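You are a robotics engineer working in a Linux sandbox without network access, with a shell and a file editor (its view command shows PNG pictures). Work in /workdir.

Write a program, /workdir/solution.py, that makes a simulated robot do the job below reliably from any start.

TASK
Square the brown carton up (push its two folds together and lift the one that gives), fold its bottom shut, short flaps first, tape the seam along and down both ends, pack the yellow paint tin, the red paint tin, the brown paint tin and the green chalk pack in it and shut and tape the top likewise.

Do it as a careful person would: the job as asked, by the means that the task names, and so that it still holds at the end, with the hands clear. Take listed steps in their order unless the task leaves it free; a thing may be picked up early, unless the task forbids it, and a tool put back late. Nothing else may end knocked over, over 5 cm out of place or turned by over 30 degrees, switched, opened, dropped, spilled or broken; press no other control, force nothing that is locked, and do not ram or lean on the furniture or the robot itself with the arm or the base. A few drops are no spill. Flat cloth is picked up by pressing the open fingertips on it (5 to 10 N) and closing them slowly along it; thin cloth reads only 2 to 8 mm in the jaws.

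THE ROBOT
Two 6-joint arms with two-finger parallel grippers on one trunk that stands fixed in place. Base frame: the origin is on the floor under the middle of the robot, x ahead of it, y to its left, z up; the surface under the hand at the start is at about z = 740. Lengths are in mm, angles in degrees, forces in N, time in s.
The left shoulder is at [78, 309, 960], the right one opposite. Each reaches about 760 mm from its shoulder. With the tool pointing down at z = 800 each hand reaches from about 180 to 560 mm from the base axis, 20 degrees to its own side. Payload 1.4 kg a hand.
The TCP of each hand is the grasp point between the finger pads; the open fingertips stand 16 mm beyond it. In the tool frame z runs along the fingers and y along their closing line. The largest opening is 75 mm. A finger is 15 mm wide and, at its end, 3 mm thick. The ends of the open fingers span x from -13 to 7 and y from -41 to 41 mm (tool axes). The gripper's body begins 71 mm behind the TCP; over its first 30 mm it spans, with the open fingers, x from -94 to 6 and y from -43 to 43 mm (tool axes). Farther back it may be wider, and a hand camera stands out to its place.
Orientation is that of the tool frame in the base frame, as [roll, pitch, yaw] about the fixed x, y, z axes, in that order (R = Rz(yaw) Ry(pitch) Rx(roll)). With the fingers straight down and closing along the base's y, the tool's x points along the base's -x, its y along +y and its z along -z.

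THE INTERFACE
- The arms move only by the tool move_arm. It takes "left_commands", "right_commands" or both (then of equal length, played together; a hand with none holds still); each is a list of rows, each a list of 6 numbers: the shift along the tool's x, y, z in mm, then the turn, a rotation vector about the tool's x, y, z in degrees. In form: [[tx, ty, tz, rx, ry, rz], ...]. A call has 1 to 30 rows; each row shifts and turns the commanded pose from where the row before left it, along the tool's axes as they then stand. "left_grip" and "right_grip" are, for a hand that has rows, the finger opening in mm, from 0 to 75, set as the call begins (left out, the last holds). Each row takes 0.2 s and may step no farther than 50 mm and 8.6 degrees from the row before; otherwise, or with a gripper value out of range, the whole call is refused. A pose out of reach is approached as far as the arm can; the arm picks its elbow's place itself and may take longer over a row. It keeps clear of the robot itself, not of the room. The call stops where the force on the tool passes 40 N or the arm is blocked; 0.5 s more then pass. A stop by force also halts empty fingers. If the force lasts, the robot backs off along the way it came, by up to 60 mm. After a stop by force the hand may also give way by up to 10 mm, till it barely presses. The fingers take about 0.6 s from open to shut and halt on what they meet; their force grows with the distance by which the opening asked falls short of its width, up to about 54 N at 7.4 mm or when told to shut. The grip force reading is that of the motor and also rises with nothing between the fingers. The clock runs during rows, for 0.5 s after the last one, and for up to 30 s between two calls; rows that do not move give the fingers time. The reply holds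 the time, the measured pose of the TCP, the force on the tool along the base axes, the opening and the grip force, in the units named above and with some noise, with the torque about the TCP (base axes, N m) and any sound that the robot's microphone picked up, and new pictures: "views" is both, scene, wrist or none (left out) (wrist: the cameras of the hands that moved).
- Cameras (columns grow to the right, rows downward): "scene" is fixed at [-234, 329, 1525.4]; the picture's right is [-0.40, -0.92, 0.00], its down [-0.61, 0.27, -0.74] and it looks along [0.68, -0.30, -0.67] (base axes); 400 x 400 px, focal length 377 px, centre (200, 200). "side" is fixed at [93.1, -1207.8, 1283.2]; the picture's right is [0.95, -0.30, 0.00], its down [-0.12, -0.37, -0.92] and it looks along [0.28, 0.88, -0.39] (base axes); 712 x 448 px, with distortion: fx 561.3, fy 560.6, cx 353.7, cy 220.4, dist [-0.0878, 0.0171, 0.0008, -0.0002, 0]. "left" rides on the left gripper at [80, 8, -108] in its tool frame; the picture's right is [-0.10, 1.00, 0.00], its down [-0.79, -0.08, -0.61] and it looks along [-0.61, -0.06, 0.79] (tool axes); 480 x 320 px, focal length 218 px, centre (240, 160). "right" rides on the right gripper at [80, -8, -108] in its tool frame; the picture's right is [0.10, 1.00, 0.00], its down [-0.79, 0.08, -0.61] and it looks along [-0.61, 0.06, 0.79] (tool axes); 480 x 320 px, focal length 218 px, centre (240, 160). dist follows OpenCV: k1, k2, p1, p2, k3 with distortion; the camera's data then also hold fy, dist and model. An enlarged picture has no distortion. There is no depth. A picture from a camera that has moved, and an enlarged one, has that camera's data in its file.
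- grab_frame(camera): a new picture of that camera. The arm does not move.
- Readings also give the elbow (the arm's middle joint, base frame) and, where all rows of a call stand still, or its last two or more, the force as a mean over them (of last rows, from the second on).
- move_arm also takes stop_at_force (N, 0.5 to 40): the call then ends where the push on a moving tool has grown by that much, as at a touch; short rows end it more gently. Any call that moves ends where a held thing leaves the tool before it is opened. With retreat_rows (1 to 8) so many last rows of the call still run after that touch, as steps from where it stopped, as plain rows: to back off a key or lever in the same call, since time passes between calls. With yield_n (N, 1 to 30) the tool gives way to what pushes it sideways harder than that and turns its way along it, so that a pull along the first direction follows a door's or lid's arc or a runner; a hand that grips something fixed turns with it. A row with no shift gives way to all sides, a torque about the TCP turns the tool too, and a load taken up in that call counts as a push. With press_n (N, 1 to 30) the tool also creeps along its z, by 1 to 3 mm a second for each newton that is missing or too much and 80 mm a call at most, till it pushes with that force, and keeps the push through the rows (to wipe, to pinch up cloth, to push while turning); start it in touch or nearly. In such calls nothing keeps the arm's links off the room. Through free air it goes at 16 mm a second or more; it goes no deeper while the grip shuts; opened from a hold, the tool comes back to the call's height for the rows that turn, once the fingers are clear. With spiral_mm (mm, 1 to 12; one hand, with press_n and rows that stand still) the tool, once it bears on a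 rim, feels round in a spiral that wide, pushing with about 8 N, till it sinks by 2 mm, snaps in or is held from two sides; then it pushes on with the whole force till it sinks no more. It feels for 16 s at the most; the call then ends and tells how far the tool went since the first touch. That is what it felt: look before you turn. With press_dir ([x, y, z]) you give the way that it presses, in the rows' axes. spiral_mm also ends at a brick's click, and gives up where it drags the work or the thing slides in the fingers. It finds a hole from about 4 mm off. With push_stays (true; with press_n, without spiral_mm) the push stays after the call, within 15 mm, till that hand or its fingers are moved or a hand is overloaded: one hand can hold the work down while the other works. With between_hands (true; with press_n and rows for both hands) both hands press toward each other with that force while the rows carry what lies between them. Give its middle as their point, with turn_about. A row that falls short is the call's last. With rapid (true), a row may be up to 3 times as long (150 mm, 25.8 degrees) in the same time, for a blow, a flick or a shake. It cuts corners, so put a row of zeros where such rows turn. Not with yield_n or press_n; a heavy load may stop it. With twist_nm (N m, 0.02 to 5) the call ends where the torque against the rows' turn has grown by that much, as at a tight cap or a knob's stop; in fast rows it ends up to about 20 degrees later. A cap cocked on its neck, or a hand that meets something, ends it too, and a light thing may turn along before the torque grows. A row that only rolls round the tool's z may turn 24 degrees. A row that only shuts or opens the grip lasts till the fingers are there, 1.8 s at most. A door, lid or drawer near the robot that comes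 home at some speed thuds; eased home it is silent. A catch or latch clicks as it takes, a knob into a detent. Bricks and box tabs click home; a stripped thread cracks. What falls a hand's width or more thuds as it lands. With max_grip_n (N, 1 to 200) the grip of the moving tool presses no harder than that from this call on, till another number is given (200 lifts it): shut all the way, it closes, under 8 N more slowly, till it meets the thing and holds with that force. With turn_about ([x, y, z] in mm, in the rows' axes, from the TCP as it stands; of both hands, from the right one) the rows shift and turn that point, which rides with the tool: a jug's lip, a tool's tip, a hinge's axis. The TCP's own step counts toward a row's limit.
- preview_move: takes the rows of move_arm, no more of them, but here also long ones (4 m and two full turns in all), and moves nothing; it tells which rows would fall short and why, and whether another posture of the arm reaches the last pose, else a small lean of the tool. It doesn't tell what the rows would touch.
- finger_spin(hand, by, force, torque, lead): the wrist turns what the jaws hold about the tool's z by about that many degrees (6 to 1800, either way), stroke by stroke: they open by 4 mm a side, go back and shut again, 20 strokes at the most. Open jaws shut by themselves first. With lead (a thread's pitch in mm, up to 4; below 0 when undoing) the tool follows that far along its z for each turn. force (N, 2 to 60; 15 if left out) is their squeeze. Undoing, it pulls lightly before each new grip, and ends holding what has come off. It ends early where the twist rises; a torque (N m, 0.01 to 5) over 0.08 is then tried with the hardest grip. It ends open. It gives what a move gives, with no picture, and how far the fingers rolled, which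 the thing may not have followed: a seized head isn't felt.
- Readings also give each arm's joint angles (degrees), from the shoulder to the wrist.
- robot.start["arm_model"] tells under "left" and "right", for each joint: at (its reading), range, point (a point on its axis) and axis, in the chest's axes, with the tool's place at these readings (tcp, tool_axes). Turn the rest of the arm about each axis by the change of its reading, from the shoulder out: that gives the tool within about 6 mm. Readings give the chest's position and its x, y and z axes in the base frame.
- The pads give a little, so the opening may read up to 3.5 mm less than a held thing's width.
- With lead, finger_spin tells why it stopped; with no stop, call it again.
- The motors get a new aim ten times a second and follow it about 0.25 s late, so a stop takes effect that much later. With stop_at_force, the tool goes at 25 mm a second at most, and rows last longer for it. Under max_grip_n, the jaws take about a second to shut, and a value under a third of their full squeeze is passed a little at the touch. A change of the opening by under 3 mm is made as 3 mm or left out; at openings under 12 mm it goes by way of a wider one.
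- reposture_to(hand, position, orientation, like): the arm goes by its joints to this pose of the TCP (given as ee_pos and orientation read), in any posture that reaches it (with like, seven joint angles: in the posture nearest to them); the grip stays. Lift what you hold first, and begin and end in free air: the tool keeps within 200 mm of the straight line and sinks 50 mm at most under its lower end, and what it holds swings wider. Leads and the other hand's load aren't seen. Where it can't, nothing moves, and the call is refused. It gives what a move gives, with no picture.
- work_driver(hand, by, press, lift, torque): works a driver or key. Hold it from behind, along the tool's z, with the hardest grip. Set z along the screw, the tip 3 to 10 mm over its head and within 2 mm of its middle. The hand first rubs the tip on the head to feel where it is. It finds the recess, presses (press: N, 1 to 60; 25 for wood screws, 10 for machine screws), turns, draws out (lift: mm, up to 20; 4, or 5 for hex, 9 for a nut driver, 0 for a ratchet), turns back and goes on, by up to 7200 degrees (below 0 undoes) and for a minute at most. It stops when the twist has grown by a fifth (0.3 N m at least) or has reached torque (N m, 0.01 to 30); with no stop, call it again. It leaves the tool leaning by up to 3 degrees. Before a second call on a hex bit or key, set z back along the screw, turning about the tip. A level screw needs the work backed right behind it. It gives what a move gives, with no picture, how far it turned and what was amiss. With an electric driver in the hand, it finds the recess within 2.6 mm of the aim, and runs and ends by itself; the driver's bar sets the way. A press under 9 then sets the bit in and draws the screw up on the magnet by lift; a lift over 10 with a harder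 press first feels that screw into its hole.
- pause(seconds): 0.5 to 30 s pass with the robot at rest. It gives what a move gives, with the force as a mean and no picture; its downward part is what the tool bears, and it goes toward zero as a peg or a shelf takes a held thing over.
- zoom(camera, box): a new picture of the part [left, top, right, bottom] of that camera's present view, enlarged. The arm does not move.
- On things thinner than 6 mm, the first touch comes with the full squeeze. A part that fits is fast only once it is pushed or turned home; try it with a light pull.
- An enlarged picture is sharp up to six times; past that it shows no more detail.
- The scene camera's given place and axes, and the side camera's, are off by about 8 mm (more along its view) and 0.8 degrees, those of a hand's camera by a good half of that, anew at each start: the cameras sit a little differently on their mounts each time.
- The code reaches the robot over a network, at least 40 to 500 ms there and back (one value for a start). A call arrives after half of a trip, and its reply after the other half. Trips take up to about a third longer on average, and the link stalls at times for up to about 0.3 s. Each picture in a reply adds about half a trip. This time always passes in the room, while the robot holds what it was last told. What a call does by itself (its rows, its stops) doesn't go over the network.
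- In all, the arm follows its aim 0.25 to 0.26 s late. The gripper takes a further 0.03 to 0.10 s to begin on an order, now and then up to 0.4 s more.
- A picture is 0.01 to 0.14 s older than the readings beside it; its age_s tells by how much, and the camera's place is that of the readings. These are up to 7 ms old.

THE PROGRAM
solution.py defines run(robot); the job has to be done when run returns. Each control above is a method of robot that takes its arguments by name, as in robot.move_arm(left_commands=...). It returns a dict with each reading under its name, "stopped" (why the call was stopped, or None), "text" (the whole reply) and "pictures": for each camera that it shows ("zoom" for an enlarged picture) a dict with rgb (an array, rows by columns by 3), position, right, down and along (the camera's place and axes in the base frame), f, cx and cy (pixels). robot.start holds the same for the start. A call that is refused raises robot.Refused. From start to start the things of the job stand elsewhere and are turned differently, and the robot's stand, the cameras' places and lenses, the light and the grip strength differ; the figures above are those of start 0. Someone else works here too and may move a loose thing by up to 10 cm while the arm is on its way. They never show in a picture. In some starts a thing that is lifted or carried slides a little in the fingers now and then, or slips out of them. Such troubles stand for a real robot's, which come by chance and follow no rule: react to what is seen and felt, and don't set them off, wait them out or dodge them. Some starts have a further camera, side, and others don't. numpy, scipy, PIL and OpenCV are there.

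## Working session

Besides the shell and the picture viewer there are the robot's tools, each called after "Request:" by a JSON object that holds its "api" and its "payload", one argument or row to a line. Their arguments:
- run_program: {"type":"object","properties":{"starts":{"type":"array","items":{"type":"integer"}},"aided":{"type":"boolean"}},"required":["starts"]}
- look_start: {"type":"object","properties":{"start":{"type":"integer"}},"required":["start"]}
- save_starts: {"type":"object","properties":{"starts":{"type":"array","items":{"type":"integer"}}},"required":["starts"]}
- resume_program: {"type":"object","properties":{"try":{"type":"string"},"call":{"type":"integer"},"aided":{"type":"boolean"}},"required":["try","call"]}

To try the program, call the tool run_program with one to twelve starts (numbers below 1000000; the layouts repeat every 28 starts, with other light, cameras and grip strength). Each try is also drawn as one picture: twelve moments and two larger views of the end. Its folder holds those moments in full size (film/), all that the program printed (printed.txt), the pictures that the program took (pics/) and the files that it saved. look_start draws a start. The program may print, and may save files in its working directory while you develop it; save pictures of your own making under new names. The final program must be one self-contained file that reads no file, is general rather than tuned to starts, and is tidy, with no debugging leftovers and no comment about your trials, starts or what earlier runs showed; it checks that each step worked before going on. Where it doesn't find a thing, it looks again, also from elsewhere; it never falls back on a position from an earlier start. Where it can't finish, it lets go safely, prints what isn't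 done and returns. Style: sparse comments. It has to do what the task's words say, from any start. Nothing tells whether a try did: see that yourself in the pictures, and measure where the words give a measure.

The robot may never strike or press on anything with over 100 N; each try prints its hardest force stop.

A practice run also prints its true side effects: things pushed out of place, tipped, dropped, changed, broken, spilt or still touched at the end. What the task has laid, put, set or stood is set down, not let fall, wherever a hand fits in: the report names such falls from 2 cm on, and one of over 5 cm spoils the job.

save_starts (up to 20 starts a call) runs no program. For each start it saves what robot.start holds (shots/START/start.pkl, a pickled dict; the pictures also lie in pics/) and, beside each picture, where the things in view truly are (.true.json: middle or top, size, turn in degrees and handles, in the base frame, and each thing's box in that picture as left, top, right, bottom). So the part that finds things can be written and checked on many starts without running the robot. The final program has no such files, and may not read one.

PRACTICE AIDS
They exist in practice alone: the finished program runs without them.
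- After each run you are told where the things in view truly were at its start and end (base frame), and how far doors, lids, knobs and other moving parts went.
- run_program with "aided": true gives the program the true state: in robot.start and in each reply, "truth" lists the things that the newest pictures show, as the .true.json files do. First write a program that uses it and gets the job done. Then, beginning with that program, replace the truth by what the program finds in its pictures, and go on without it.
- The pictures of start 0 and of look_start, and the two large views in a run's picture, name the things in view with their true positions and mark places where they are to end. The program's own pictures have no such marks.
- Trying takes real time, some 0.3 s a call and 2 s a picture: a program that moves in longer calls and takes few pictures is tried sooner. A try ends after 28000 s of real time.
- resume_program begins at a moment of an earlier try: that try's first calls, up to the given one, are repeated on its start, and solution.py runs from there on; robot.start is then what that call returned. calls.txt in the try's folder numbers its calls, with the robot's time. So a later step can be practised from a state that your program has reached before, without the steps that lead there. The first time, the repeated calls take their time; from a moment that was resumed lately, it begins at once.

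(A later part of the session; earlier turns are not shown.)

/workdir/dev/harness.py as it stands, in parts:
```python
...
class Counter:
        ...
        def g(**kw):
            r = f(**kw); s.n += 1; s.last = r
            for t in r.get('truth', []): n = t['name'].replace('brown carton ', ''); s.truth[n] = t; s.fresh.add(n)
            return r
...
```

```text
truly, at the start (base frame, mm): yellow paint tin middle [542.0, 79.0, 759.0], turned 51.0 degrees; brown carton inside top [359.0, -196.0, 813.0], turned -97.0 degrees; red paint tin middle [265.0, 135.0, 759.0], turned 76.0 degrees; brown paint tin middle [444.0, 207.0, 759.0], turned 149.0 degrees; green chalk pack middle [273.0, -32.0, 753.0], turned -69.0 degrees; brown carton front bottom flap middle [318.0, -192.0, 742.0], turned to 0.0 degrees (shut 90.0, open 0.0); brown carton left bottom flap middle [325.0, -162.0, 748.0], turned to 0.0 degrees (shut 90.0, open 0.0); brown carton back bottom flap middle [302.0, -331.0, 751.0], turned to 0.0 degrees (shut 90.0, open 0.0); brown carton left wall middle [407.0, -172.0, 748.0], turned to 2.0 degrees (shut 90.0, open 0.0); brown carton back wall middle [388.0, -340.0, 751.0], turned to 178.0 degrees (shut 90.0, open 0.0); brown carton right bottom flap middle [302.0, -361.0, 744.0], turned to -0.0 degrees (shut 90.0, open 0.0); brown carton right wall middle [384.0, -371.0, 744.0], turned to 2.0 degrees (shut 90.0, open 0.0); brown carton left top flap middle [489.0, -181.0, 748.0], turned to 0.0 degrees (shut 90.0, open 0.0); brown carton front top flap middle [489.0, -211.0, 742.0], turned to 0.0 degrees (shut 90.0, open 0.0); brown carton back top flap middle [473.0, -350.0, 751.0], turned to 0.0 degrees (shut 90.0, open 0.0); folded painting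 shirt middle [430.0, 793.0, 771.0], turned -89.0 degrees
truly, at the end (base frame, mm): brown carton middle [491.0, 132.0, 792.0], turned -17.0 degrees; yellow paint tin middle [498.0, 14.0, 766.0], turned -115.0 degrees; brown carton inside top [470.0, 64.0, 748.0], turned -17.0 degrees; red paint tin middle [446.0, 114.0, 766.0], turned 12.0 degrees; brown paint tin middle [520.0, 92.0, 766.0], turned -1.0 degrees; green chalk pack middle [432.0, 43.0, 760.0], turned 74.0 degrees; red tape gun middle [403.0, -560.0, 769.0], turned 14.0 degrees; brown carton left top flap middle [410.0, 83.0, 839.0], turned to 90.0 degrees (shut 90.0, open 0.0); brown carton left wall middle [375.0, 92.0, 792.0], turned to 87.3 degrees (shut 90.0, open 0.0); brown carton front top flap middle [480.0, 98.0, 843.0], turned to 90.3 degrees (shut 90.0, open 0.0)
truly, parts that move: brown carton front bottom flap turns from 90 (shut) to 0 (open) degrees: 0 at the start, -0.1 to 90.3 on the way, 90 at the end; brown carton left bottom flap turns from 90 (shut) to 0 (open) degrees: 0 at the start, 0 to 136.6 on the way, 89.7 at the end; brown carton back bottom flap turns from 90 (shut) to 0 (open) degrees: 0 at the start, -22.2 to 90.3 on the way, 90 at the end; brown carton left wall turns from 90 (shut) to 0 (open) degrees: 2 at the start, 2 to 135 on the way, 87.3 at the end; brown carton back wall turns from 90 (shut) to 0 (open) degrees: 178 at the start, 45 to 178 on the way, 92.7 at the end; brown carton right bottom flap turns from 90 (shut) to 0 (open) degrees: -0 at the start, -0 to 134.9 on the way, 89.7 at the end; brown carton right wall turns from 90 (shut) to 0 (open) degrees: 2 at the start, 2 to 135 on the way, 87.3 at the end; brown carton left top flap turns from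 90 (shut) to 0 (open) degrees: 0 at the start, 0 to 137.8 on the way, 90 at the end
done 1054

start 44: the program ran to its end; ended at 2056 s after 1086 calls; force stops 0; side effects: none; picture: runs/112_start44/film.png
truly, at the start (base frame, mm): brown carton middle [509.0, -181.0, 742.0], turned -76.0 degrees; yellow paint tin middle [616.0, 27.0, 759.0], turned -165.0 degrees; brown carton inside top [466.0, -192.0, 813.0], turned -76.0 degrees; red paint tin middle [412.0, -1.0, 759.0], turned -94.0 degrees; brown paint tin middle [636.0, 148.0, 759.0], turned 147.0 degrees; green chalk pack middle [424.0, 99.0, 753.0], turned 3.0 degrees; brown carton left bottom flap middle [422.0, -171.0, 748.0], turned to 0.0 degrees (shut 90.0, open 0.0); brown carton front bottom flap middle [426.0, -202.0, 742.0], turned to 0.0 degrees (shut 90.0, open 0.0); brown carton left wall middle [502.0, -152.0, 748.0], turned to 2.0 degrees (shut 90.0, open 0.0); brown carton back bottom flap middle [459.0, -337.0, 751.0], turned to 0.0 degrees (shut 90.0, open 0.0); brown carton right bottom flap middle [470.0, -366.0, 744.0], turned to -0.0 degrees (shut 90.0, open 0.0); brown carton back wall middle [543.0, -317.0, 751.0], turned to 178.0 degrees (shut 90.0, open 0.0); brown carton left top flap middle [582.0, -132.0, 748.0], turned to 0.0 degrees (shut 90.0, open 0.0); brown carton front top flap middle [593.0, -160.0, 742.0], turned to 0.0 degrees (shut 90.0, open 0.0); brown carton right wall middle [550.0, -346.0, 744.0], turned to 2.0 degrees (shut 90.0, open 0.0); brown carton back top flap middle [627.0, -296.0, 751.0], turned to 0.0 degrees (shut 90.0, open 0.0)
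truly, at the end (base frame, mm): brown carton middle [534.0, 39.0, 792.0], turned -23.0 degrees; yellow paint tin middle [527.0, -80.0, 766.0], turned -127.0 degrees; brown carton inside top [506.0, -27.0, 748.0], turned -23.0 degrees; red paint tin middle [490.0, 24.0, 766.0], turned 152.0 degrees; brown paint tin middle [562.0, -6.0, 766.0], turned 78.0 degrees; green chalk pack middle [464.0, -43.0, 760.0], turned 66.0 degrees; red tape gun middle [526.0, -564.0, 769.0], turned 36.0 degrees; brown carton back wall middle [483.0, -95.0, 792.0], turned to 92.8 degrees (shut 90.0, open 0.0); brown carton back top flap middle [497.0, -63.0, 843.0], turned to 90.1 degrees (shut 90.0, open 0.0)
truly, parts that move: brown carton left bottom flap turns from 90 (shut) to 0 (open) degrees: 0 at the start, 0 to 138.9 on the way, 89.7 at the end; brown carton front bottom flap turns from 90 (shut) to 0 (open) degrees: 0 at the start, -1 to 90.4 on the way, 90 at the end; brown carton left wall turns from 90 (shut) to 0 (open) degrees: 2 at the start, 2 to 135 on the way, 87.2 at the end; brown carton back bottom flap turns from 90 (shut) to 0 (open) degrees: 0 at the start, -19.5 to 90.3 on the way, 90 at the end; brown carton right bottom flap turns from 90 (shut) to 0 (open) degrees: -0 at the start, -0 to 138 on the way, 89.7 at the end; brown carton back wall turns from 90 (shut) to 0 (open) degrees: 178 at the start, 45 to 178 on the way, 92.8 at the end; brown carton left top flap turns from 90 (shut) to 0 (open) degrees: 0 at the start, 0 to 137.8 on the way, 90 at the end; brown carton front top flap turns from 90 (shut) to 0 (open) degrees: 0 at the start, -0.5 to 90.3 on the way, 90.3 at the end
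done 1086

start 45: the program ran to its end; ended at 1013 s after 556 calls; force stops 0; side effects: none; picture: runs/112_start45/film.png
truly, at the start (base frame, mm): brown carton middle [299.0, -123.0, 742.0], turned -78.0 degrees; yellow paint tin middle [255.0, 219.0, 759.0], turned -130.0 degrees; brown carton inside top [255.0, -132.0, 813.0], turned -78.0 degrees; red paint tin middle [466.0, 113.0, 759.0], turned -176.0 degrees; brown paint tin middle [476.0, 261.0, 759.0], turned 17.0 degrees; green chalk pack middle [320.0, 54.0, 753.0], turned -169.0 degrees; brown carton left wall middle [293.0, -93.0, 748.0], turned to 2.0 degrees (shut 90.0, open 0.0); brown carton left bottom flap middle [212.0, -111.0, 748.0], turned to 0.0 degrees (shut 90.0, open 0.0); brown carton front bottom flap middle [214.0, -141.0, 742.0], turned to 0.0 degrees (shut 90.0, open 0.0); brown carton left top flap middle [373.0, -76.0, 748.0], turned to 0.0 degrees (shut 90.0, open 0.0); brown carton front top flap middle [383.0, -105.0, 742.0], turned to 0.0 degrees (shut 90.0, open 0.0); brown carton back wall middle [328.0, -260.0, 751.0], turned to 178.0 degrees (shut 90.0, open 0.0); brown carton back bottom flap middle [244.0, -278.0, 751.0], turned to 0.0 degrees (shut 90.0, open 0.0); brown carton back top flap middle [412.0, -242.0, 751.0], turned to 0.0 degrees (shut 90.0, open 0.0); folded painting shirt middle [430.0, 843.0, 771.0], turned -89.0 degrees; folded painting shirt middle [434.0, 836.0, 750.0], turned -91.0 degrees
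truly, at the end (base frame, mm): brown carton middle [428.0, -209.0, 742.0], turned 18.0 degrees; yellow paint tin middle [489.0, 383.0, 759.0], turned -63.0 degrees; brown carton inside top [442.0, -251.0, 813.0], turned 18.0 degrees; red paint tin middle [282.0, 321.0, 759.0], turned 154.0 degrees; brown paint tin middle [485.0, 285.0, 759.0], turned 23.0 degrees; green chalk pack middle [377.0, 385.0, 753.0], turned -180.0 degrees; brown carton left bottom flap middle [383.0, -273.0, 812.0], turned to 90.0 degrees (shut 90.0, open 0.0); brown carton back wall middle [435.0, -207.0, 885.0], turned to 92.7 degrees (shut 90.0, open 0.0); brown carton left wall middle [335.0, -239.0, 814.0], turned to 87.3 degrees (shut 90.0, open 0.0); brown carton back bottom flap middle [450.0, -255.0, 850.0], turned to 90.3 degrees (shut 90.0, open 0.0); red tape gun middle [361.0, -584.0, 769.0], turned 49.0 degrees; brown carton left top flap middle [309.0, -161.0, 814.0], turned to 0.0 degrees (shut 90.0, open 0.0); brown carton front bottom flap middle [444.0, -257.0, 777.0], turned to 90.3 degrees (shut 90.0, open 0.0); brown carton back top flap middle [408.0, -125.0, 885.0], turned to 0.4 degrees (shut 90.0, open 0.0); brown carton front top flap middle [402.0, -127.0, 742.0], turned to 0.8 degrees (shut 90.0, open 0.0); brown carton right top flap middle [503.0, -98.0, 813.0], turned to 0.0 degrees (shut 90.0, open 0.0)
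truly, parts that move: brown carton left wall turns from 90 (shut) to 0 (open) degrees: 2 at the start, 2 to 135 on the way, 87.3 at the end; brown carton left bottom flap turns from 90 (shut) to 0 (open) degrees: 0 at the start, -0.1 to 139.4 on the way, 90 at the end; brown carton front bottom flap turns from 90 (shut) to 0 (open) degrees: 0 at the start, -1.4 to 90.3 on the way, 90.3 at the end; brown carton left top flap turns from 90 (shut) to 0 (open) degrees: 0 at the start, 0 to 0 on the way, 0 at the end; brown carton front top flap turns from 90 (shut) to 0 (open) degrees: 0 at the start, -0.3 to 4 on the way, 0.8 at the end; brown carton back wall turns from 90 (shut) to 0 (open) degrees: 178 at the start, 45 to 178 on the way, 92.7 at the end; brown carton back bottom flap turns from 90 (shut) to 0 (open) degrees: 0 at the start, -18.6 to 90.3 on the way, 90.3 at the end; brown carton back top flap turns from 90 (shut) to 0 (open) degrees: 0 at the start, -0.3 to 3 on the way, 0.4 at the end
FAILED 5 tape the bottom 556 Trouble('the carton is not to be made out')

start 46: the program ran to its end; ended at 1998 s after 1140 calls; force stops 0; side effects: none; picture: runs/112_start46/film.png
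truly, at the start (base frame, mm): brown carton middle [344.0, -132.0, 742.0], turned -95.0 degrees; yellow paint tin middle [515.0, 28.0, 759.0], turned 136.0 degrees; brown carton inside top [299.0, -129.0, 813.0], turned -95.0 degrees; red paint tin middle [524.0, 180.0, 759.0], turned 123.0 degrees; brown paint tin middle [359.0, 157.0, 759.0], turned 54.0 degrees; green chalk pack middle [254.0, 94.0, 753.0], turned 123.0 degrees; brown carton left wall middle [346.0, -102.0, 748.0], turned to 2.0 degrees (shut 90.0, open 0.0); brown carton left bottom flap middle [264.0, -96.0, 748.0], turned to 0.0 degrees (shut 90.0, open 0.0); brown carton front bottom flap middle [258.0, -125.0, 742.0], turned to 0.0 degrees (shut 90.0, open 0.0); brown carton left top flap middle [428.0, -109.0, 748.0], turned to 0.0 degrees (shut 90.0, open 0.0); brown carton front top flap middle [430.0, -139.0, 742.0], turned to 0.0 degrees (shut 90.0, open 0.0); brown carton back wall middle [332.0, -272.0, 751.0], turned to 178.0 degrees (shut 90.0, open 0.0); brown carton back bottom flap middle [246.0, -265.0, 751.0], turned to 0.0 degrees (shut 90.0, open 0.0); brown carton back top flap middle [418.0, -279.0, 751.0], turned to 0.0 degrees (shut 90.0, open 0.0); brown carton right wall middle [330.0, -302.0, 744.0], turned to 2.0 degrees (shut 90.0, open 0.0); brown carton right bottom flap middle [248.0, -295.0, 744.0], turned to -0.0 degrees (shut 90.0, open 0.0)
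truly, at the end (base frame, mm): brown carton middle [510.0, 32.0, 792.0], turned -33.0 degrees; yellow paint tin middle [483.0, -84.0, 766.0], turned 169.0 degrees; brown carton inside top [470.0, -28.0, 748.0], turned -33.0 degrees; red paint tin middle [462.0, 22.0, 766.0], turned 62.0 degrees; brown paint tin middle [525.0, -16.0, 766.0], turned -43.0 degrees; green chalk pack middle [425.0, -36.0, 760.0], turned -124.0 degrees; red tape gun middle [401.0, -506.0, 769.0], turned 10.0 degrees; brown carton back wall middle [436.0, -91.0, 792.0], turned to 92.8 degrees (shut 90.0, open 0.0); brown carton back top flap middle [456.0, -61.0, 843.0], turned to 90.0 degrees (shut 90.0, open 0.0)
truly, parts that move: brown carton left wall turns from 90 (shut) to 0 (open) degrees: 2 at the start, 2 to 135 on the way, 87.2 at the end; brown carton left bottom flap turns from 90 (shut) to 0 (open) degrees: 0 at the start, 0 to 152.1 on the way, 89.7 at the end; brown carton front bottom flap turns from 90 (shut) to 0 (open) degrees: 0 at the start, -1.1 to 90.3 on the way, 90 at the end; brown carton left top flap turns from 90 (shut) to 0 (open) degrees: 0 at the start, 0 to 137.9 on the way, 90 at the end; brown carton front top flap turns from 90 (shut) to 0 (open) degrees: 0 at the start, -1 to 90.3 on the way, 90.3 at the end; brown carton back wall turns from 90 (shut) to 0 (open) degrees: 178 at the start, 45 to 178 on the way, 92.8 at the end; brown carton back bottom flap turns from 90 (shut) to 0 (open) degrees: 0 at the start, -18.8 to 90.3 on the way, 90 at the end; brown carton back top flap turns from 90 (shut) to 0 (open) degrees: 0 at the start, -1.3 to 90.3 on the way, 90 at the end
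done 1140

start 47: the program ran to its end; ended at 2233 s after 1157 calls; force stops 0; side effects: none; picture: runs/112_start47/film.png
truly, at the start (base frame, mm): brown carton middle [499.0, -46.0, 742.0], turned -88.0 degrees; yellow paint tin middle [579.0, 183.0, 759.0], turned 48.0 degrees; brown carton inside top [455.0, -48.0, 813.0], turned -88.0 degrees; red paint tin middle [663.0, 174.0, 759.0], turned -99.0 degrees; brown paint tin middle [476.0, 119.0, 759.0], turned 180.0 degrees; green chalk pack middle [417.0, 236.0, 753.0], turned -93.0 degrees; brown carton back bottom flap middle [419.0, -190.0, 751.0], turned to 0.0 degrees (shut 90.0, open 0.0); brown carton front bottom flap middle [413.0, -50.0, 742.0], turned to 0.0 degrees (shut 90.0, open 0.0); brown carton left bottom flap middle [415.0, -20.0, 748.0], turned to 0.0 degrees (shut 90.0, open 0.0); brown carton right bottom flap middle [424.0, -220.0, 744.0], turned to -0.0 degrees (shut 90.0, open 0.0); brown carton back wall middle [505.0, -186.0, 751.0], turned to 178.0 degrees (shut 90.0, open 0.0); brown carton left wall middle [498.0, -16.0, 748.0], turned to 2.0 degrees (shut 90.0, open 0.0); brown carton right wall middle [506.0, -216.0, 744.0], turned to 2.0 degrees (shut 90.0, open 0.0); brown carton back top flap middle [591.0, -182.0, 751.0], turned to 0.0 degrees (shut 90.0, open 0.0); brown carton left top flap middle [580.0, -13.0, 748.0], turned to 0.0 degrees (shut 90.0, open 0.0); brown carton front top flap middle [585.0, -43.0, 742.0], turned to 0.0 degrees (shut 90.0, open 0.0)
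truly, at the end (base frame, mm): brown carton middle [518.0, 47.0, 792.0], turned -26.0 degrees; yellow paint tin middle [508.0, -76.0, 766.0], turned 164.0 degrees; brown carton inside top [487.0, -18.0, 748.0], turned -26.0 degrees; red paint tin middle [473.0, 38.0, 766.0], turned 143.0 degrees; brown paint tin middle [539.0, 0.0, 766.0], turned 88.0 degrees; green chalk pack middle [443.0, -32.0, 760.0], turned -117.0 degrees; brown carton back wall middle [462.0, -85.0, 792.0], turned to 92.8 degrees (shut 90.0, open 0.0); brown carton back top flap middle [477.0, -53.0, 843.0], turned to 90.1 degrees (shut 90.0, open 0.0); red tape gun middle [621.0, -416.0, 769.0], turned -8.0 degrees
truly, parts that move: brown carton back bottom flap turns from 90 (shut) to 0 (open) degrees: 0 at the start, -17.3 to 90.3 on the way, 90 at the end; brown carton front bottom flap turns from 90 (shut) to 0 (open) degrees: 0 at the start, -1.6 to 90.3 on the way, 90 at the end; brown carton left bottom flap turns from 90 (shut) to 0 (open) degrees: 0 at the start, 0 to 148.8 on the way, 89.7 at the end; brown carton right bottom flap turns from 90 (shut) to 0 (open) degrees: -0 at the start, -0 to 133.5 on the way, 89.7 at the end; brown carton back wall turns from 90 (shut) to 0 (open) degrees: 178 at the start, 45 to 178 on the way, 92.8 at the end; brown carton left wall turns from 90 (shut) to 0 (open) degrees: 2 at the start, 2 to 135 on the way, 87.2 at the end; brown carton right wall turns from 90 (shut) to 0 (open) degrees: 2 at the start, 2 to 135 on the way, 87.2 at the end; brown carton back top flap turns from 90 (shut) to 0 (open) degrees: 0 at the start, -1.2 to 90.3 on the way, 90.1 at the end
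done 1157

start 51: the program ran to its end; ended at 2009 s after 1092 calls; force stops 0; side effects: none; picture: runs/112_start51/film.png
truly, at the start (base frame, mm): brown carton middle [453.0, -166.0, 742.0], turned -38.0 degrees; yellow paint tin middle [502.0, 21.0, 759.0], turned -177.0 degrees; brown carton inside top [425.0, -201.0, 813.0], turned -38.0 degrees; red paint tin middle [367.0, 17.0, 759.0], turned 145.0 degrees; brown paint tin middle [456.0, 95.0, 759.0], turned -21.0 degrees; green chalk pack middle [573.0, 146.0, 753.0], turned -127.0 degrees; brown carton left bottom flap middle [378.0, -213.0, 748.0], turned to 0.0 degrees (shut 90.0, open 0.0); brown carton front bottom flap middle [400.0, -234.0, 742.0], turned to 0.0 degrees (shut 90.0, open 0.0); brown carton left wall middle [429.0, -148.0, 748.0], turned to 2.0 degrees (shut 90.0, open 0.0); brown carton left top flap middle [479.0, -82.0, 748.0], turned to 0.0 degrees (shut 90.0, open 0.0); brown carton back bottom flap middle [511.0, -320.0, 751.0], turned to 0.0 degrees (shut 90.0, open 0.0); brown carton front top flap middle [505.0, -98.0, 742.0], turned to 0.0 degrees (shut 90.0, open 0.0); brown carton back wall middle [563.0, -252.0, 751.0], turned to 178.0 degrees (shut 90.0, open 0.0); brown carton right bottom flap middle [537.0, -335.0, 744.0], turned to -0.0 degrees (shut 90.0, open 0.0); brown carton back top flap middle [616.0, -183.0, 751.0], turned to 0.0 degrees (shut 90.0, open 0.0); red tape gun middle [539.0, -463.0, 769.0], turned -10.0 degrees
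truly, at the end (base frame, mm): brown carton middle [543.0, 31.0, 792.0], turned -28.0 degrees; yellow paint tin middle [526.0, -88.0, 766.0], turned -92.0 degrees; brown carton inside top [509.0, -32.0, 748.0], turned -28.0 degrees; red paint tin middle [495.0, 20.0, 766.0], turned 112.0 degrees; brown paint tin middle [564.0, -18.0, 766.0], turned -136.0 degrees; green chalk pack middle [466.0, -46.0, 760.0], turned -118.0 degrees; red tape gun middle [549.0, -464.0, 769.0], turned -10.0 degrees; brown carton back wall middle [481.0, -99.0, 792.0], turned to 92.8 degrees (shut 90.0, open 0.0); brown carton back top flap middle [498.0, -67.0, 843.0], turned to 90.1 degrees (shut 90.0, open 0.0)
truly, parts that move: brown carton left bottom flap turns from 90 (shut) to 0 (open) degrees: 0 at the start, 0 to 137.4 on the way, 89.7 at the end; brown carton front bottom flap turns from 90 (shut) to 0 (open) degrees: 0 at the start, -1.4 to 90.3 on the way, 90 at the end; brown carton left wall turns from 90 (shut) to 0 (open) degrees: 2 at the start, 2 to 135 on the way, 87.2 at the end; brown carton left top flap turns from 90 (shut) to 0 (open) degrees: 0 at the start, 0 to 137.8 on the way, 90 at the end; brown carton back bottom flap turns from 90 (shut) to 0 (open) degrees: 0 at the start, -19.1 to 90.3 on the way, 90 at the end; brown carton front top flap turns from 90 (shut) to 0 (open) degrees: 0 at the start, -0.4 to 90.3 on the way, 90.3 at the end; brown carton back wall turns from 90 (shut) to 0 (open) degrees: 178 at the start, 45 to 178 on the way, 92.8 at the end; brown carton right bottom flap turns from 90 (shut) to 0 (open) degrees: -0 at the start, -0 to 135.9 on the way, 89.7 at the end
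done 1092

start 53: the program ran to its end; ended at 2090 s after 999 calls; force stops 0; side effects: none; picture: runs/112_start53/film.png
truly, at the start (base frame, mm): brown carton middle [446.0, -42.0, 742.0], turned -90.0 degrees; yellow paint tin middle [543.0, 288.0, 759.0], turned -73.0 degrees; brown carton inside top [402.0, -42.0, 813.0], turned -90.0 degrees; red paint tin middle [284.0, 329.0, 759.0], turned -76.0 degrees; brown paint tin middle [351.0, 206.0, 759.0], turned -119.0 degrees; green chalk pack middle [421.0, 353.0, 753.0], turned -150.0 degrees; brown carton left bottom flap middle [364.0, -12.0, 748.0], turned to 0.0 degrees (shut 90.0, open 0.0); brown carton front bottom flap middle [360.0, -42.0, 742.0], turned to 0.0 degrees (shut 90.0, open 0.0); brown carton left wall middle [446.0, -11.0, 748.0], turned to 2.0 degrees (shut 90.0, open 0.0); brown carton back bottom flap middle [360.0, -182.0, 751.0], turned to 0.0 degrees (shut 90.0, open 0.0); brown carton back wall middle [447.0, -181.0, 751.0], turned to 178.0 degrees (shut 90.0, open 0.0); brown carton left top flap middle [529.0, -11.0, 748.0], turned to 0.0 degrees (shut 90.0, open 0.0); brown carton front top flap middle [533.0, -41.0, 742.0], turned to 0.0 degrees (shut 90.0, open 0.0); brown carton back top flap middle [533.0, -181.0, 751.0], turned to 0.0 degrees (shut 90.0, open 0.0)
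truly, at the end (base frame, mm): brown carton middle [501.0, 32.0, 792.0], turned -34.0 degrees; yellow paint tin middle [466.0, -78.0, 766.0], turned -44.0 degrees; brown carton inside top [461.0, -28.0, 748.0], turned -34.0 degrees; red paint tin middle [450.0, 24.0, 766.0], turned 159.0 degrees; brown paint tin middle [518.0, -15.0, 766.0], turned 136.0 degrees; green chalk pack middle [414.0, -34.0, 760.0], turned -123.0 degrees; red tape gun middle [432.0, -395.0, 769.0], turned 18.0 degrees; brown carton back wall middle [426.0, -91.0, 792.0], turned to 92.8 degrees (shut 90.0, open 0.0); brown carton back top flap middle [446.0, -61.0, 843.0], turned to 90.1 degrees (shut 90.0, open 0.0)
truly, parts that move: brown carton left bottom flap turns from 90 (shut) to 0 (open) degrees: 0 at the start, 0 to 152.8 on the way, 89.7 at the end; brown carton front bottom flap turns from 90 (shut) to 0 (open) degrees: 0 at the start, -0.5 to 90.3 on the way, 90 at the end; brown carton left wall turns from 90 (shut) to 0 (open) degrees: 2 at the start, 2 to 135 on the way, 87.2 at the end; brown carton back bottom flap turns from 90 (shut) to 0 (open) degrees: 0 at the start, -19.7 to 90.3 on the way, 90 at the end; brown carton back wall turns from 90 (shut) to 0 (open) degrees: 178 at the start, 45 to 178 on the way, 92.8 at the end; brown carton left top flap turns from 90 (shut) to 0 (open) degrees: 0 at the start, 0 to 138 on the way, 90 at the end; brown carton front top flap turns from 90 (shut) to 0 (open) degrees: 0 at the start, -0.3 to 90.3 on the way, 90.3 at the end; brown carton back top flap turns from 90 (shut) to 0 (open) degrees: 0 at the start, -1.3 to 90.3 on the way, 90.1 at the end
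done 999

start 54: the program ran to its end; ended at 2077 s after 1075 calls; force stops 0; side effects: none; picture: runs/112_start54/film.png
truly, at the start (base frame, mm): brown carton middle [402.0, -84.0, 742.0], turned -96.0 degrees; yellow paint tin middle [597.0, 287.0, 759.0], turned 5.0 degrees; brown carton inside top [357.0, -79.0, 813.0], turned -96.0 degrees; red paint tin middle [446.0, 190.0, 759.0], turned 86.0 degrees; brown paint tin middle [513.0, 114.0, 759.0], turned -83.0 degrees; green chalk pack middle [359.0, 308.0, 753.0], turned 71.0 degrees; brown carton front bottom flap middle [316.0, -75.0, 742.0], turned to 0.0 degrees (shut 90.0, open 0.0); brown carton left bottom flap middle [323.0, -45.0, 748.0], turned to 0.0 degrees (shut 90.0, open 0.0); brown carton back bottom flap middle [301.0, -214.0, 751.0], turned to 0.0 degrees (shut 90.0, open 0.0); brown carton left wall middle [405.0, -54.0, 748.0], turned to 2.0 degrees (shut 90.0, open 0.0); brown carton back wall middle [387.0, -223.0, 751.0], turned to 178.0 degrees (shut 90.0, open 0.0); brown carton right bottom flap middle [302.0, -244.0, 744.0], turned to -0.0 degrees (shut 90.0, open 0.0); brown carton right wall middle [384.0, -253.0, 744.0], turned to 2.0 degrees (shut 90.0, open 0.0); brown carton left top flap middle [487.0, -62.0, 748.0], turned to 0.0 degrees (shut 90.0, open 0.0); brown carton front top flap middle [488.0, -93.0, 742.0], turned to 0.0 degrees (shut 90.0, open 0.0); brown carton back top flap middle [473.0, -232.0, 751.0], turned to 0.0 degrees (shut 90.0, open 0.0)
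truly, at the end (base frame, mm): brown carton middle [516.0, -1.0, 792.0], turned -33.0 degrees; yellow paint tin middle [491.0, -118.0, 766.0], turned 33.0 degrees; brown carton inside top [477.0, -61.0, 748.0], turned -33.0 degrees; red paint tin middle [470.0, -7.0, 766.0], turned 21.0 degrees; brown paint tin middle [533.0, -48.0, 766.0], turned 178.0 degrees; green chalk pack middle [431.0, -67.0, 760.0], turned -121.0 degrees; red tape gun middle [497.0, -462.0, 769.0], turned 2.0 degrees; brown carton back wall middle [444.0, -125.0, 792.0], turned to 92.8 degrees (shut 90.0, open 0.0); brown carton back top flap middle [463.0, -95.0, 843.0], turned to 90.1 degrees (shut 90.0, open 0.0); brown carton right top flap middle [535.0, -100.0, 839.0], turned to 90.0 degrees (shut 90.0, open 0.0); brown carton left top flap middle [425.0, -26.0, 839.0], turned to 90.0 degrees (shut 90.0, open 0.0)
truly, parts that move: brown carton front bottom flap turns from 90 (shut) to 0 (open) degrees: 0 at the start, -0.9 to 90.4 on the way, 90 at the end; brown carton left bottom flap turns from 90 (shut) to 0 (open) degrees: 0 at the start, 0 to 153.1 on the way, 89.7 at the end; brown carton back bottom flap turns from 90 (shut) to 0 (open) degrees: 0 at the start, -19.7 to 90.3 on the way, 90 at the end; brown carton left wall turns from 90 (shut) to 0 (open) degrees: 2 at the start, 2 to 135 on the way, 87.2 at the end; brown carton back wall turns from 90 (shut) to 0 (open) degrees: 178 at the start, 45 to 178 on the way, 92.8 at the end; brown carton right bottom flap turns from 90 (shut) to 0 (open) degrees: -0 at the start, -0 to 135.5 on the way, 89.7 at the end; brown carton right wall turns from 90 (shut) to 0 (open) degrees: 2 at the start, 2 to 135 on the way, 87.2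 at the end; brown carton left top flap turns from 90 (shut) to 0 (open) degrees: 0 at the start, 0 to 137.8 on the way, 90 at the end
done 1075

start 55: the program ran to its end; ended at 1974 s after 1073 calls; force stops 0; side effects: none; picture: runs/112_start55/film.png
truly, at the start (base frame, mm): brown carton middle [452.0, -174.0, 742.0], turned -66.0 degrees; yellow paint tin middle [460.0, 284.0, 759.0], turned -92.0 degrees; brown carton inside top [411.0, -193.0, 813.0], turned -66.0 degrees; red paint tin middle [390.0, -5.0, 759.0], turned -99.0 degrees; brown paint tin middle [444.0, 182.0, 759.0], turned -39.0 degrees; green chalk pack middle [536.0, 22.0, 753.0], turned -137.0 degrees; brown carton left bottom flap middle [365.0, -181.0, 748.0], turned to 0.0 degrees (shut 90.0, open 0.0); brown carton front bottom flap middle [373.0, -210.0, 742.0], turned to 0.0 degrees (shut 90.0, open 0.0); brown carton left wall middle [440.0, -147.0, 748.0], turned to 2.0 degrees (shut 90.0, open 0.0); brown carton left top flap middle [515.0, -113.0, 748.0], turned to 0.0 degrees (shut 90.0, open 0.0); brown carton front top flap middle [531.0, -139.0, 742.0], turned to 0.0 degrees (shut 90.0, open 0.0); brown carton back bottom flap middle [430.0, -337.0, 751.0], turned to 0.0 degrees (shut 90.0, open 0.0); brown carton back wall middle [509.0, -302.0, 751.0], turned to 178.0 degrees (shut 90.0, open 0.0); brown carton right bottom flap middle [446.0, -363.0, 744.0], turned to -0.0 degrees (shut 90.0, open 0.0); brown carton right wall middle [522.0, -330.0, 744.0], turned to 2.0 degrees (shut 90.0, open 0.0); brown carton back top flap middle [588.0, -267.0, 751.0], turned to 0.0 degrees (shut 90.0, open 0.0)
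truly, at the end (base frame, mm): brown carton middle [529.0, 36.0, 792.0], turned -28.0 degrees; yellow paint tin middle [514.0, -79.0, 766.0], turned -50.0 degrees; brown carton inside top [495.0, -28.0, 748.0], turned -28.0 degrees; red paint tin middle [482.0, 26.0, 766.0], turned -133.0 degrees; brown paint tin middle [547.0, -14.0, 766.0], turned -138.0 degrees; green chalk pack middle [448.0, -39.0, 760.0], turned -117.0 degrees; red tape gun middle [534.0, -519.0, 769.0], turned 31.0 degrees; brown carton back wall middle [468.0, -94.0, 792.0], turned to 92.8 degrees (shut 90.0, open 0.0); brown carton back top flap middle [484.0, -63.0, 843.0], turned to 90.1 degrees (shut 90.0, open 0.0)
truly, parts that move: brown carton left bottom flap turns from 90 (shut) to 0 (open) degrees: 0 at the start, 0 to 150.7 on the way, 89.7 at the end; brown carton front bottom flap turns from 90 (shut) to 0 (open) degrees: 0 at the start, -1.5 to 90.3 on the way, 90 at the end; brown carton left wall turns from 90 (shut) to 0 (open) degrees: 2 at the start, 2 to 135 on the way, 87.2 at the end; brown carton left top flap turns from 90 (shut) to 0 (open) degrees: 0 at the start, 0 to 137.8 on the way, 89.9 at the end; brown carton front top flap turns from 90 (shut) to 0 (open) degrees: 0 at the start, -0.7 to 90.3 on the way, 90.3 at the end; brown carton back bottom flap turns from 90 (shut) to 0 (open) degrees: 0 at the start, -16.3 to 90.3 on the way, 90 at the end; brown carton back wall turns from 90 (shut) to 0 (open) degrees: 178 at the start, 45 to 178 on the way, 92.8 at the end; brown carton right bottom flap turns from 90 (shut) to 0 (open) degrees: -0 at the start, -0 to 136.5 on the way, 89.7 at the end
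done 1073
```

```bash
cd /workdir; for s in 59 65 40 41 44 45 46 47 51 53 54 55; do echo "--- $s"; grep -E "TROUBLE|STOP|FAILED|[0-9] tape |missed|AGAIN|LIMIT|NEAR|SHORT" runs/112_start$s/log.txt | cut -c1-150 | sed 's/ r0 s.*//'; done; awk '/== 5/{f=1} f' runs/112_start45/log.txt | grep -v lags | tail -42 | cut -c1-170
```

```text
--- 59
242   LIMIT left [ -7.  22.  51.  30.  84.  49. -60.]
243   LIMIT left [ -2.3  22.   50.   35.   81.   49.  -60. ]
393 == 5 tape the bottom t845 real 1236 cpu 21
537 tape (1.00 1.00 1.00) [491 -60 -27.3
558 TRAVEL AGAIN right [-0.1  1.5 -4.1  4.5  0.6 -2.4]
1036 == 13 tape the top t2256 real 2792 cpu 73
1179   LIMIT left [-3.3 20.  67.  34.  60.  45.  25. ]
1203 tape (1.00 1.00 1.00) [502 -55 -30.6
--- 65
28 SHORT 28 (row 22 (row 22: the arm would meet the robot's body; short by 8.0 mm and 5.0 degrees))
38 TRAVEL AGAIN right [-4.2  2.3 -2.3  2.4 -1.3  0.5]
409 == 5 tape the bottom t783 real 1244 cpu 18
557 tape (1.00 1.00 1.00) [460 -58 -27.4
720 STOP stopped in row 6 (left hand): the held thing left the tool; the commanded pose is now the measured one
720 missed brown 0.00
930 == 13 tape the top t1815 real 2533 cpu 38
1082 tape (1.00 1.00 1.00) [475 91 -21.2
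--- 40
381 == 5 tape the bottom t738 real 1144 cpu 18
527 tape (1.00 1.00 1.00) [459 -61 -27.9
911 == 13 tape the top t1793 real 2377 cpu 47
1079 tape (1.00 1.00 1.00) [503 -62 -27.7
--- 41
375 == 5 tape the bottom t668 real 1060 cpu 19
428 TROUBLE Trouble('the tape gun has slipped in the hand') tape pick lift find_grip
550 tape (1.00 1.00 1.00) [457 -62 -27.3
908 == 13 tape the top t1638 real 2232 cpu 38
1054 tape (1.00 1.00 1.00) [473 62 -18.0
--- 44
401 == 5 tape the bottom t756 real 1163 cpu 18
544 tape (1.00 1.00 1.00) [458 -60 -27.5
910 == 13 tape the top t1746 real 2328 cpu 37
1060 tape (1.00 1.00 1.00) [504 -31 -24.2
--- 45
32 SHORT 32 (row 13 (row 13: the arm would meet the robot's body; short by 4.0 mm and 1.0 degrees))
401 == 5 tape the bottom t724 real 1146 cpu 19
488 TROUBLE Trouble('the roller has left the carton') tape run_tape round_edge roll
518 TROUBLE Trouble('the carton is not to be made out') look
534 TROUBLE Trouble('the carton is not to be made out') look
551 TROUBLE Trouble('the carton is not to be made out') look
556 FAILED (, line 1896, in do , line 1166, in look) Trouble('the carton is not to be made out')
--- 46
304 TROUBLE Trouble('the flap does not stay folded') fold_short_flaps fold
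443 == 5 tape the bottom t781 real 1200 cpu 21
591 tape (1.00 1.00 1.00) [458 -63 -27.1
956 == 13 tape the top t1701 real 2315 cpu 40
1007 STOP stopped in row 7 (right hand): the held thing left the tool; the commanded pose is now the measured one
1007 missed gun 0.00
1122 tape (1.00 1.00 1.00) [474 -30 -33.5
--- 47
413 == 5 tape the bottom t789 real 1249 cpu 18
560 tape (1.00 1.00 1.00) [457 -62 -27.6
983 == 13 tape the top t1919 real 2642 cpu 45
1131 tape (1.00 1.00 1.00) [495 -29 -26.6
--- 51
413 == 5 tape the bottom t746 real 1220 cpu 18
560 tape (1.00 1.00 1.00) [460 -59 -26.1
923 == 13 tape the top t1718 real 2450 cpu 39
1071 tape (1.00 1.00 1.00) [503 -29 -27.3
--- 53
309 == 5 tape the bottom t669 real 1109 cpu 16
450 tape (1.00 1.00 1.00) [458 -61 -26.4
842 == 13 tape the top t1775 real 2499 cpu 35
978 tape (1.00 1.00 1.00) [475 -30 -33.0
--- 54
361 == 5 tape the bottom t707 real 1091 cpu 16
513 tape (1.00 1.00 1.00) [458 -61 -27.8
902 == 13 tape the top t1762 real 2317 cpu 36
1052 tape (1.00 1.00 1.00) [474 -60 -32.2
--- 55
381 == 5 tape the bottom t701 real 1102 cpu 16
532 tape (1.00 1.00 1.00) [459 -60 -27.1
897 == 13 tape the top t1678 real 2278 cpu 36
1047 tape (1.00 1.00 1.00) [503 -28 -27.6
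401 == 5 tape the bottom t724 real 1146 cpu 19
401 station taping_room [460 -60 -28] 10.00 -453.62
401 drag [ 485.4 -117.6  -83.1] [445.4 -30.  -48. ] (0 103.50) ((55 210) (45 120)) [15.5 11.9]
420 look [444 -36 -44.1 r0 s87 U41,75,41,73 L0,0,0,-0] 0.93 | true [440.1 -34.6 861. ] y-44.2 t90 s87 kb=40 fb=40 lb=88 rb=88
420 station taping_room [460 -60 -28] 10.00 -36.93
420 drag [443.6 -35.8 -44.1] [460. -60. -28.] (-90 73.50) ((45 135) (55 210)) [16.7 20.9]
439 look [460 -60 -26.5 r0 s87 U38,73,40,78 L1,1,1,-0] 0.92 | true [457.5 -58.6 861. ] y-26.2 t90 s87 kb=40 fb=40 lb=88 rb=88
439 station taping_room [460 -60 -28] 10.00 10
441 close gun [ 373.2 -550.1   48.8  740.4] [ 369.6 -552.3   48.7  744.4] 0.77 0.95 true [ 373.6 -550.6  769. ] 49.00 0
443 close gun [ 369.6 -552.3   48.7  744.4] [ 371.5 -550.3   48.8  742.3] 0.65 0.91 true [ 373.6 -550.6  769. ] 49.00 0
452 grip [-0.8  2.5 -2.8  0. ] 0.76
461 grip [-4.3  0.5 -0.4  5.4] 1.00
478 roll [-171.8    0.     7. ] [-0.8 -3.7  0.2  0. ] [0. 0. 0.] rip
479 roll [-161.8    0.     7. ] [ 3.  -0.1  0.3  0.8] [-3.7 -0.1 -0. ] 
480 roll [-151.8    0.     7. ] [ 0.4 -0.1  1.1  1. ] [-3.8 -0.3 -0. ] rip
481 roll [-141.8    0.     7. ] [-11.    0.4   0.9   1.1] [-3.9 -0.8 -0. ] rip
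482 roll [-133.8    0.     7. ] [-3.1 -0.2  0.5  0.2] [-3.5 -1.3 -0. ] 
483 roll [-130.     0.     1.5] [-2.3  1.4 -1.4 -0. ] [-3.7 -1.5 -0. ] 
484 roll [-120.     0.     1.5] [-0.9 -1.6 -2.9 -0.2] [-3.7 -0.8 -0. ] 
485 roll [-110.     0.     1.5] [ 5.8 -1.4 -1.5 -0.3] [-3.7  0.7 -0. ] 
486 roll [-100.     0.     1.5] [15.5 -1.4  1.3  0.2] [-3.7  1.4 -0. ] 
487 roll [-88.    0.    1.5] [18.  -1.6  3.   1.4] [-3.7  0.7 -0. ] 
488 roll [-88.    0.    1.5] [-45.1  -5.   -4.1   2.8] [-3.7 -0.8  4.5] rip
488 TROUBLE Trouble('the roller has left the carton') tape run_tape round_edge roll
505 close gun [ 371.5 -550.3   48.8  742.3] [ 370.3 -555.4   49.6  744.1] 0.86 0.96 true [ 375.6 -554.6  769. ] 49.00 0
512 look [385 -140 -29.3 r0 s86 U30,74,37,78 L1,1,1,-0] 0.10 | true [ 430.  -211.5  813.5] y17.8 t0 s87
518 look [415 -168 17.4 r0 s87 U52,76,46,86 L1,1,-2,-2] 0.44 | true [ 430.  -211.5  813.5] y17.8 t0 s87
518 TROUBLE Trouble('the carton is not to be made out') look
528 look [424 -174 17.6 r0 s89 U36,75,42,78 L1,1,-6,-1] 0.40 | true [ 430.  -211.5  813.5] y17.8 t0 s87
534 look [416 -168 17.4 r0 s88 U55,79,46,86 L1,2,-1,-3] 0.46 | true [ 430.  -211.5  813.5] y17.8 t0 s87
534 TROUBLE Trouble('the carton is not to be made out') look
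545 look [392 -128 -42.1 r0 s87 U36,75,38,78 L1,1,0,-0] 0.09 | true [ 430.  -211.5  813.5] y17.8 t0 s87
551 look [419 -167 17.5 r0 s90 U50,76,43,82 L1,2,-1,-2] 0.43 | true [ 430.  -211.5  813.5] y17.8 t0 s87
551 TROUBLE Trouble('the carton is not to be made out') look
556 FAILED (, line 1896, in do , line 1166, in look) Trouble('the carton is not to be made out')
```

```bash
cd /workdir; cat > scratch/t18.py <<'E'
import re,glob,numpy as np
for f in sorted(glob.glob('/workdir/runs/11[12]_*/log.txt')):
    P=[];cur=None;g=None
    for l in open(f):
        if ' grip ' in l: g=re.findall(r'\[([^\]]*)\]',l)[0].split()
        if ' roll ' in l:
            a,b,c=[np.array(x.split(),float) for x in re.findall(r'\[([^\]]*)\]',l)[:3]]
            if a[0]<-171: cur=[g]; P.append(cur)
            cur.append((a,b,c,'snap' in l))
    for g,*p in P:
        n=[(a,b) for a,b,c,_ in p if a[2]==1.5 and a[0]<0][2:]; fa=[(a,b) for a,b,c,_ in p if a[2]==1.5 and a[0]>0]
        print(f[18:25],'piv',g[3],'near',' '.join('%.0f/%.1f'%(b[0],b[3]) for a,b in n),'| far',' '.join('%.0f'%b[0] for a,b in fa),'| min %.0f max %.0f above %.0f'%(min(b[0] for a,b,c,_ in p),max(b[0] for a,b,c,_ in p),max(abs(b[1]) for a,b,c,_ in p)),'snap'*any(x[3] for x in p))
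E
python3 scratch/t18.py
```

```text
start31 piv 4.3 near 1/0.2 -4/0.2 2/-0.0 | far -12 1 5 7 6 1 | min -12 max 10 above 9 snap
start34 piv 0. near -2/-0.2 4/-0.4 2/-0.1 | far -6 -2 2 10 -0 | min -8 max 10 above 5 snap
start34 piv -0.1 near 4/-1.0 17/-0.7 -6/0.7 | far -6 -2 2 9 10 0 | min -13 max 17 above 6 snap
start35 piv 6.1 near 7/-0.4 7/0.1 -6/0.7 | far -8 -4 2 7 1 | min -8 max 7 above 7 snap
start35 piv 4.5 near -5/-1.0 15/-1.0 0/0.2 | far -9 -0 5 8 4 3 | min -9 max 15 above 4 snap
start37 piv 0.3 near -1/-0.7 16/-0.8 -0/0.5 | far -8 -4 3 9 -0 | min -11 max 16 above 7 snap
start39 piv 0.7 near 1/0.2 6/0.3 -7/0.8 | far -8 -1 5 8 7 -2 | min -10 max 11 above 5 snap
start39 piv -0. near 2/0.4 -8/0.6 -2/-0.1 | far -7 -2 4 6 5 2 | min -8 max 10 above 5 snap
start42 piv 2.1 near 2/-0.3 14/-0.2 -0/0.9 | far -6 -1 3 7 5 1 | min -12 max 14 above 5 snap
start42 piv 0.7 near 4/-0.5 8/-0.2 -4/0.5 | far -8 -1 5 8 8 1 | min -10 max 8 above 5 snap
start43 piv 0.6 near 2/-0.1 12/0.1 -8/1.0 | far -6 -1 5 7 3 | min -10 max 12 above 6 snap
start43 piv 0.5 near -2/-0.4 10/-0.6 0/0.3 | far -10 2 6 7 4 2 | min -10 max 10 above 6 snap
start49 piv 0.5 near 2/-0.3 11/-0.2 -1/0.7 | far -7 -2 4 11 3 | min -7 max 11 above 7 snap
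start49 piv 0.2 near -1/-0.3 12/-0.3 1/0.6 | far -7 -4 5 12 0 | min -7 max 12 above 4 snap
start50 piv 0.2 near 4/0.1 12/0.4 -12/1.4 | far -6 -4 -1 7 2 | min -12 max 12 above 6 snap
start50 piv 0.1 near 4/0.6 -3/0.9 -5/0.7 | far -6 -8 2 8 1 | min -8 max 8 above 4 snap
start52 piv 0.1 near -0/-0.6 15/-0.6 -1/0.6 | far -4 -3 2 6 1 | min -7 max 15 above 5 snap
start52 piv 0.2 near 2/-0.2 9/-0.1 -5/0.7 | far -6 -3 2 6 2 | min -6 max 9 above 4 snap
start40 piv 0.7 near 2/-0.1 9/0.0 -5/0.8 | far -6 -2 2 10 -0 | min -7 max 10 above 8 snap
start40 piv 0.3 near -1/-0.0 9/-0.1 -5/0.6 | far -11 -0 5 9 4 2 | min -11 max 9 above 6 snap
start41 piv 3.1 near -4/-0.3 12/-0.6 3/0.4 | far -6 -3 2 5 2 | min -6 max 12 above 6 snap
start41 piv 3.6 near 4/-1.0 15/-0.7 2/0.5 | far -9 -5 2 12 9 -2 | min -10 max 15 above 6 snap
start44 piv 0. near 2/-0.0 10/0.1 -10/0.9 | far -7 -0 5 9 4 2 | min -12 max 11 above 7 snap
start44 piv 0.7 near 8/-0.7 16/-0.0 -11/1.2 | far -6 -3 3 6 3 | min -15 max 16 above 5 snap
start45 piv 5.4 near 6/-0.3 16/0.2 18/1.4 -45/2.8 | far  | min -45 max 18 above 5 
start46 piv 0.4 near 1/0.1 9/0.2 -5/0.9 | far -6 -3 -1 8 3 | min -10 max 9 above 6 snap
start46 piv 0.6 near 4/-0.1 -4/0.3 -1/-0.0 | far -9 0 6 6 6 2 | min -9 max 10 above 4 snap
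start47 piv 0.4 near 3/-0.6 10/-0.3 -2/0.4 | far -8 -1 1 7 2 | min -9 max 10 above 6 snap
start47 piv 0.2 near 4/-0.6 10/-0.3 -5/0.5 | far -7 -9 1 11 3 -3 | min -9 max 11 above 5 snap
start51 piv 0.1 near 1/-0.3 12/-0.2 -2/0.8 | far -5 -1 2 9 -0 | min -9 max 12 above 5 snap
start51 piv 0.3 near -13/0.1 12/-0.9 7/0.1 -5/0.6 | far -8 2 3 9 -0 | min -13 max 12 above 4 snap
start53 piv 6.2 near 4/-0.2 8/0.0 -8/0.6 | far -7 -2 5 7 5 1 | min -8 max 13 above 5 snap
start53 piv 0.1 near 2/0.0 -6/0.2 0/-0.3 | far -7 -1 6 9 8 0 | min -7 max 10 above 5 snap
start54 piv 0.1 near 3/-0.3 8/-0.0 -4/0.6 | far -10 -3 3 8 0 | min -10 max 8 above 7 snap
start54 piv 0.6 near 3/0.6 -9/0.8 -3/0.0 | far -7 -1 2 9 3 0 | min -9 max 10 above 5 snap
start55 piv 0.2 near -2/0.3 -7/0.2 2/-0.4 | far -8 -1 4 8 5 1 | min -8 max 11 above 6 snap
start55 piv 0.5 near 2/-0.3 3/-0.1 -6/0.1 | far -4 -1 4 7 10 1 | min -7 max 10 above 4 snap
start59 piv 0.5 near -0/-1.0 14/-1.0 4/0.2 -2/0.5 | far -12 0 8 6 3 | min -12 max 14 above 9 snap
start59 piv 0.4 near 6/-0.6 9/-0.1 -6/0.6 | far -6 1 5 5 4 2 | min -7 max 9 above 4 snap
start65 piv 0.8 near 5/-0.5 13/-0.1 -8/1.0 | far -8 -2 5 8 4 2 | min -12 max 13 above 8 snap
start65 piv 0.2 near 2/-0.6 16/-0.4 18/0.9 -27/2.3 | far -13 -5 4 10 18 -9 | min -27 max 18 above 8 snap
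```

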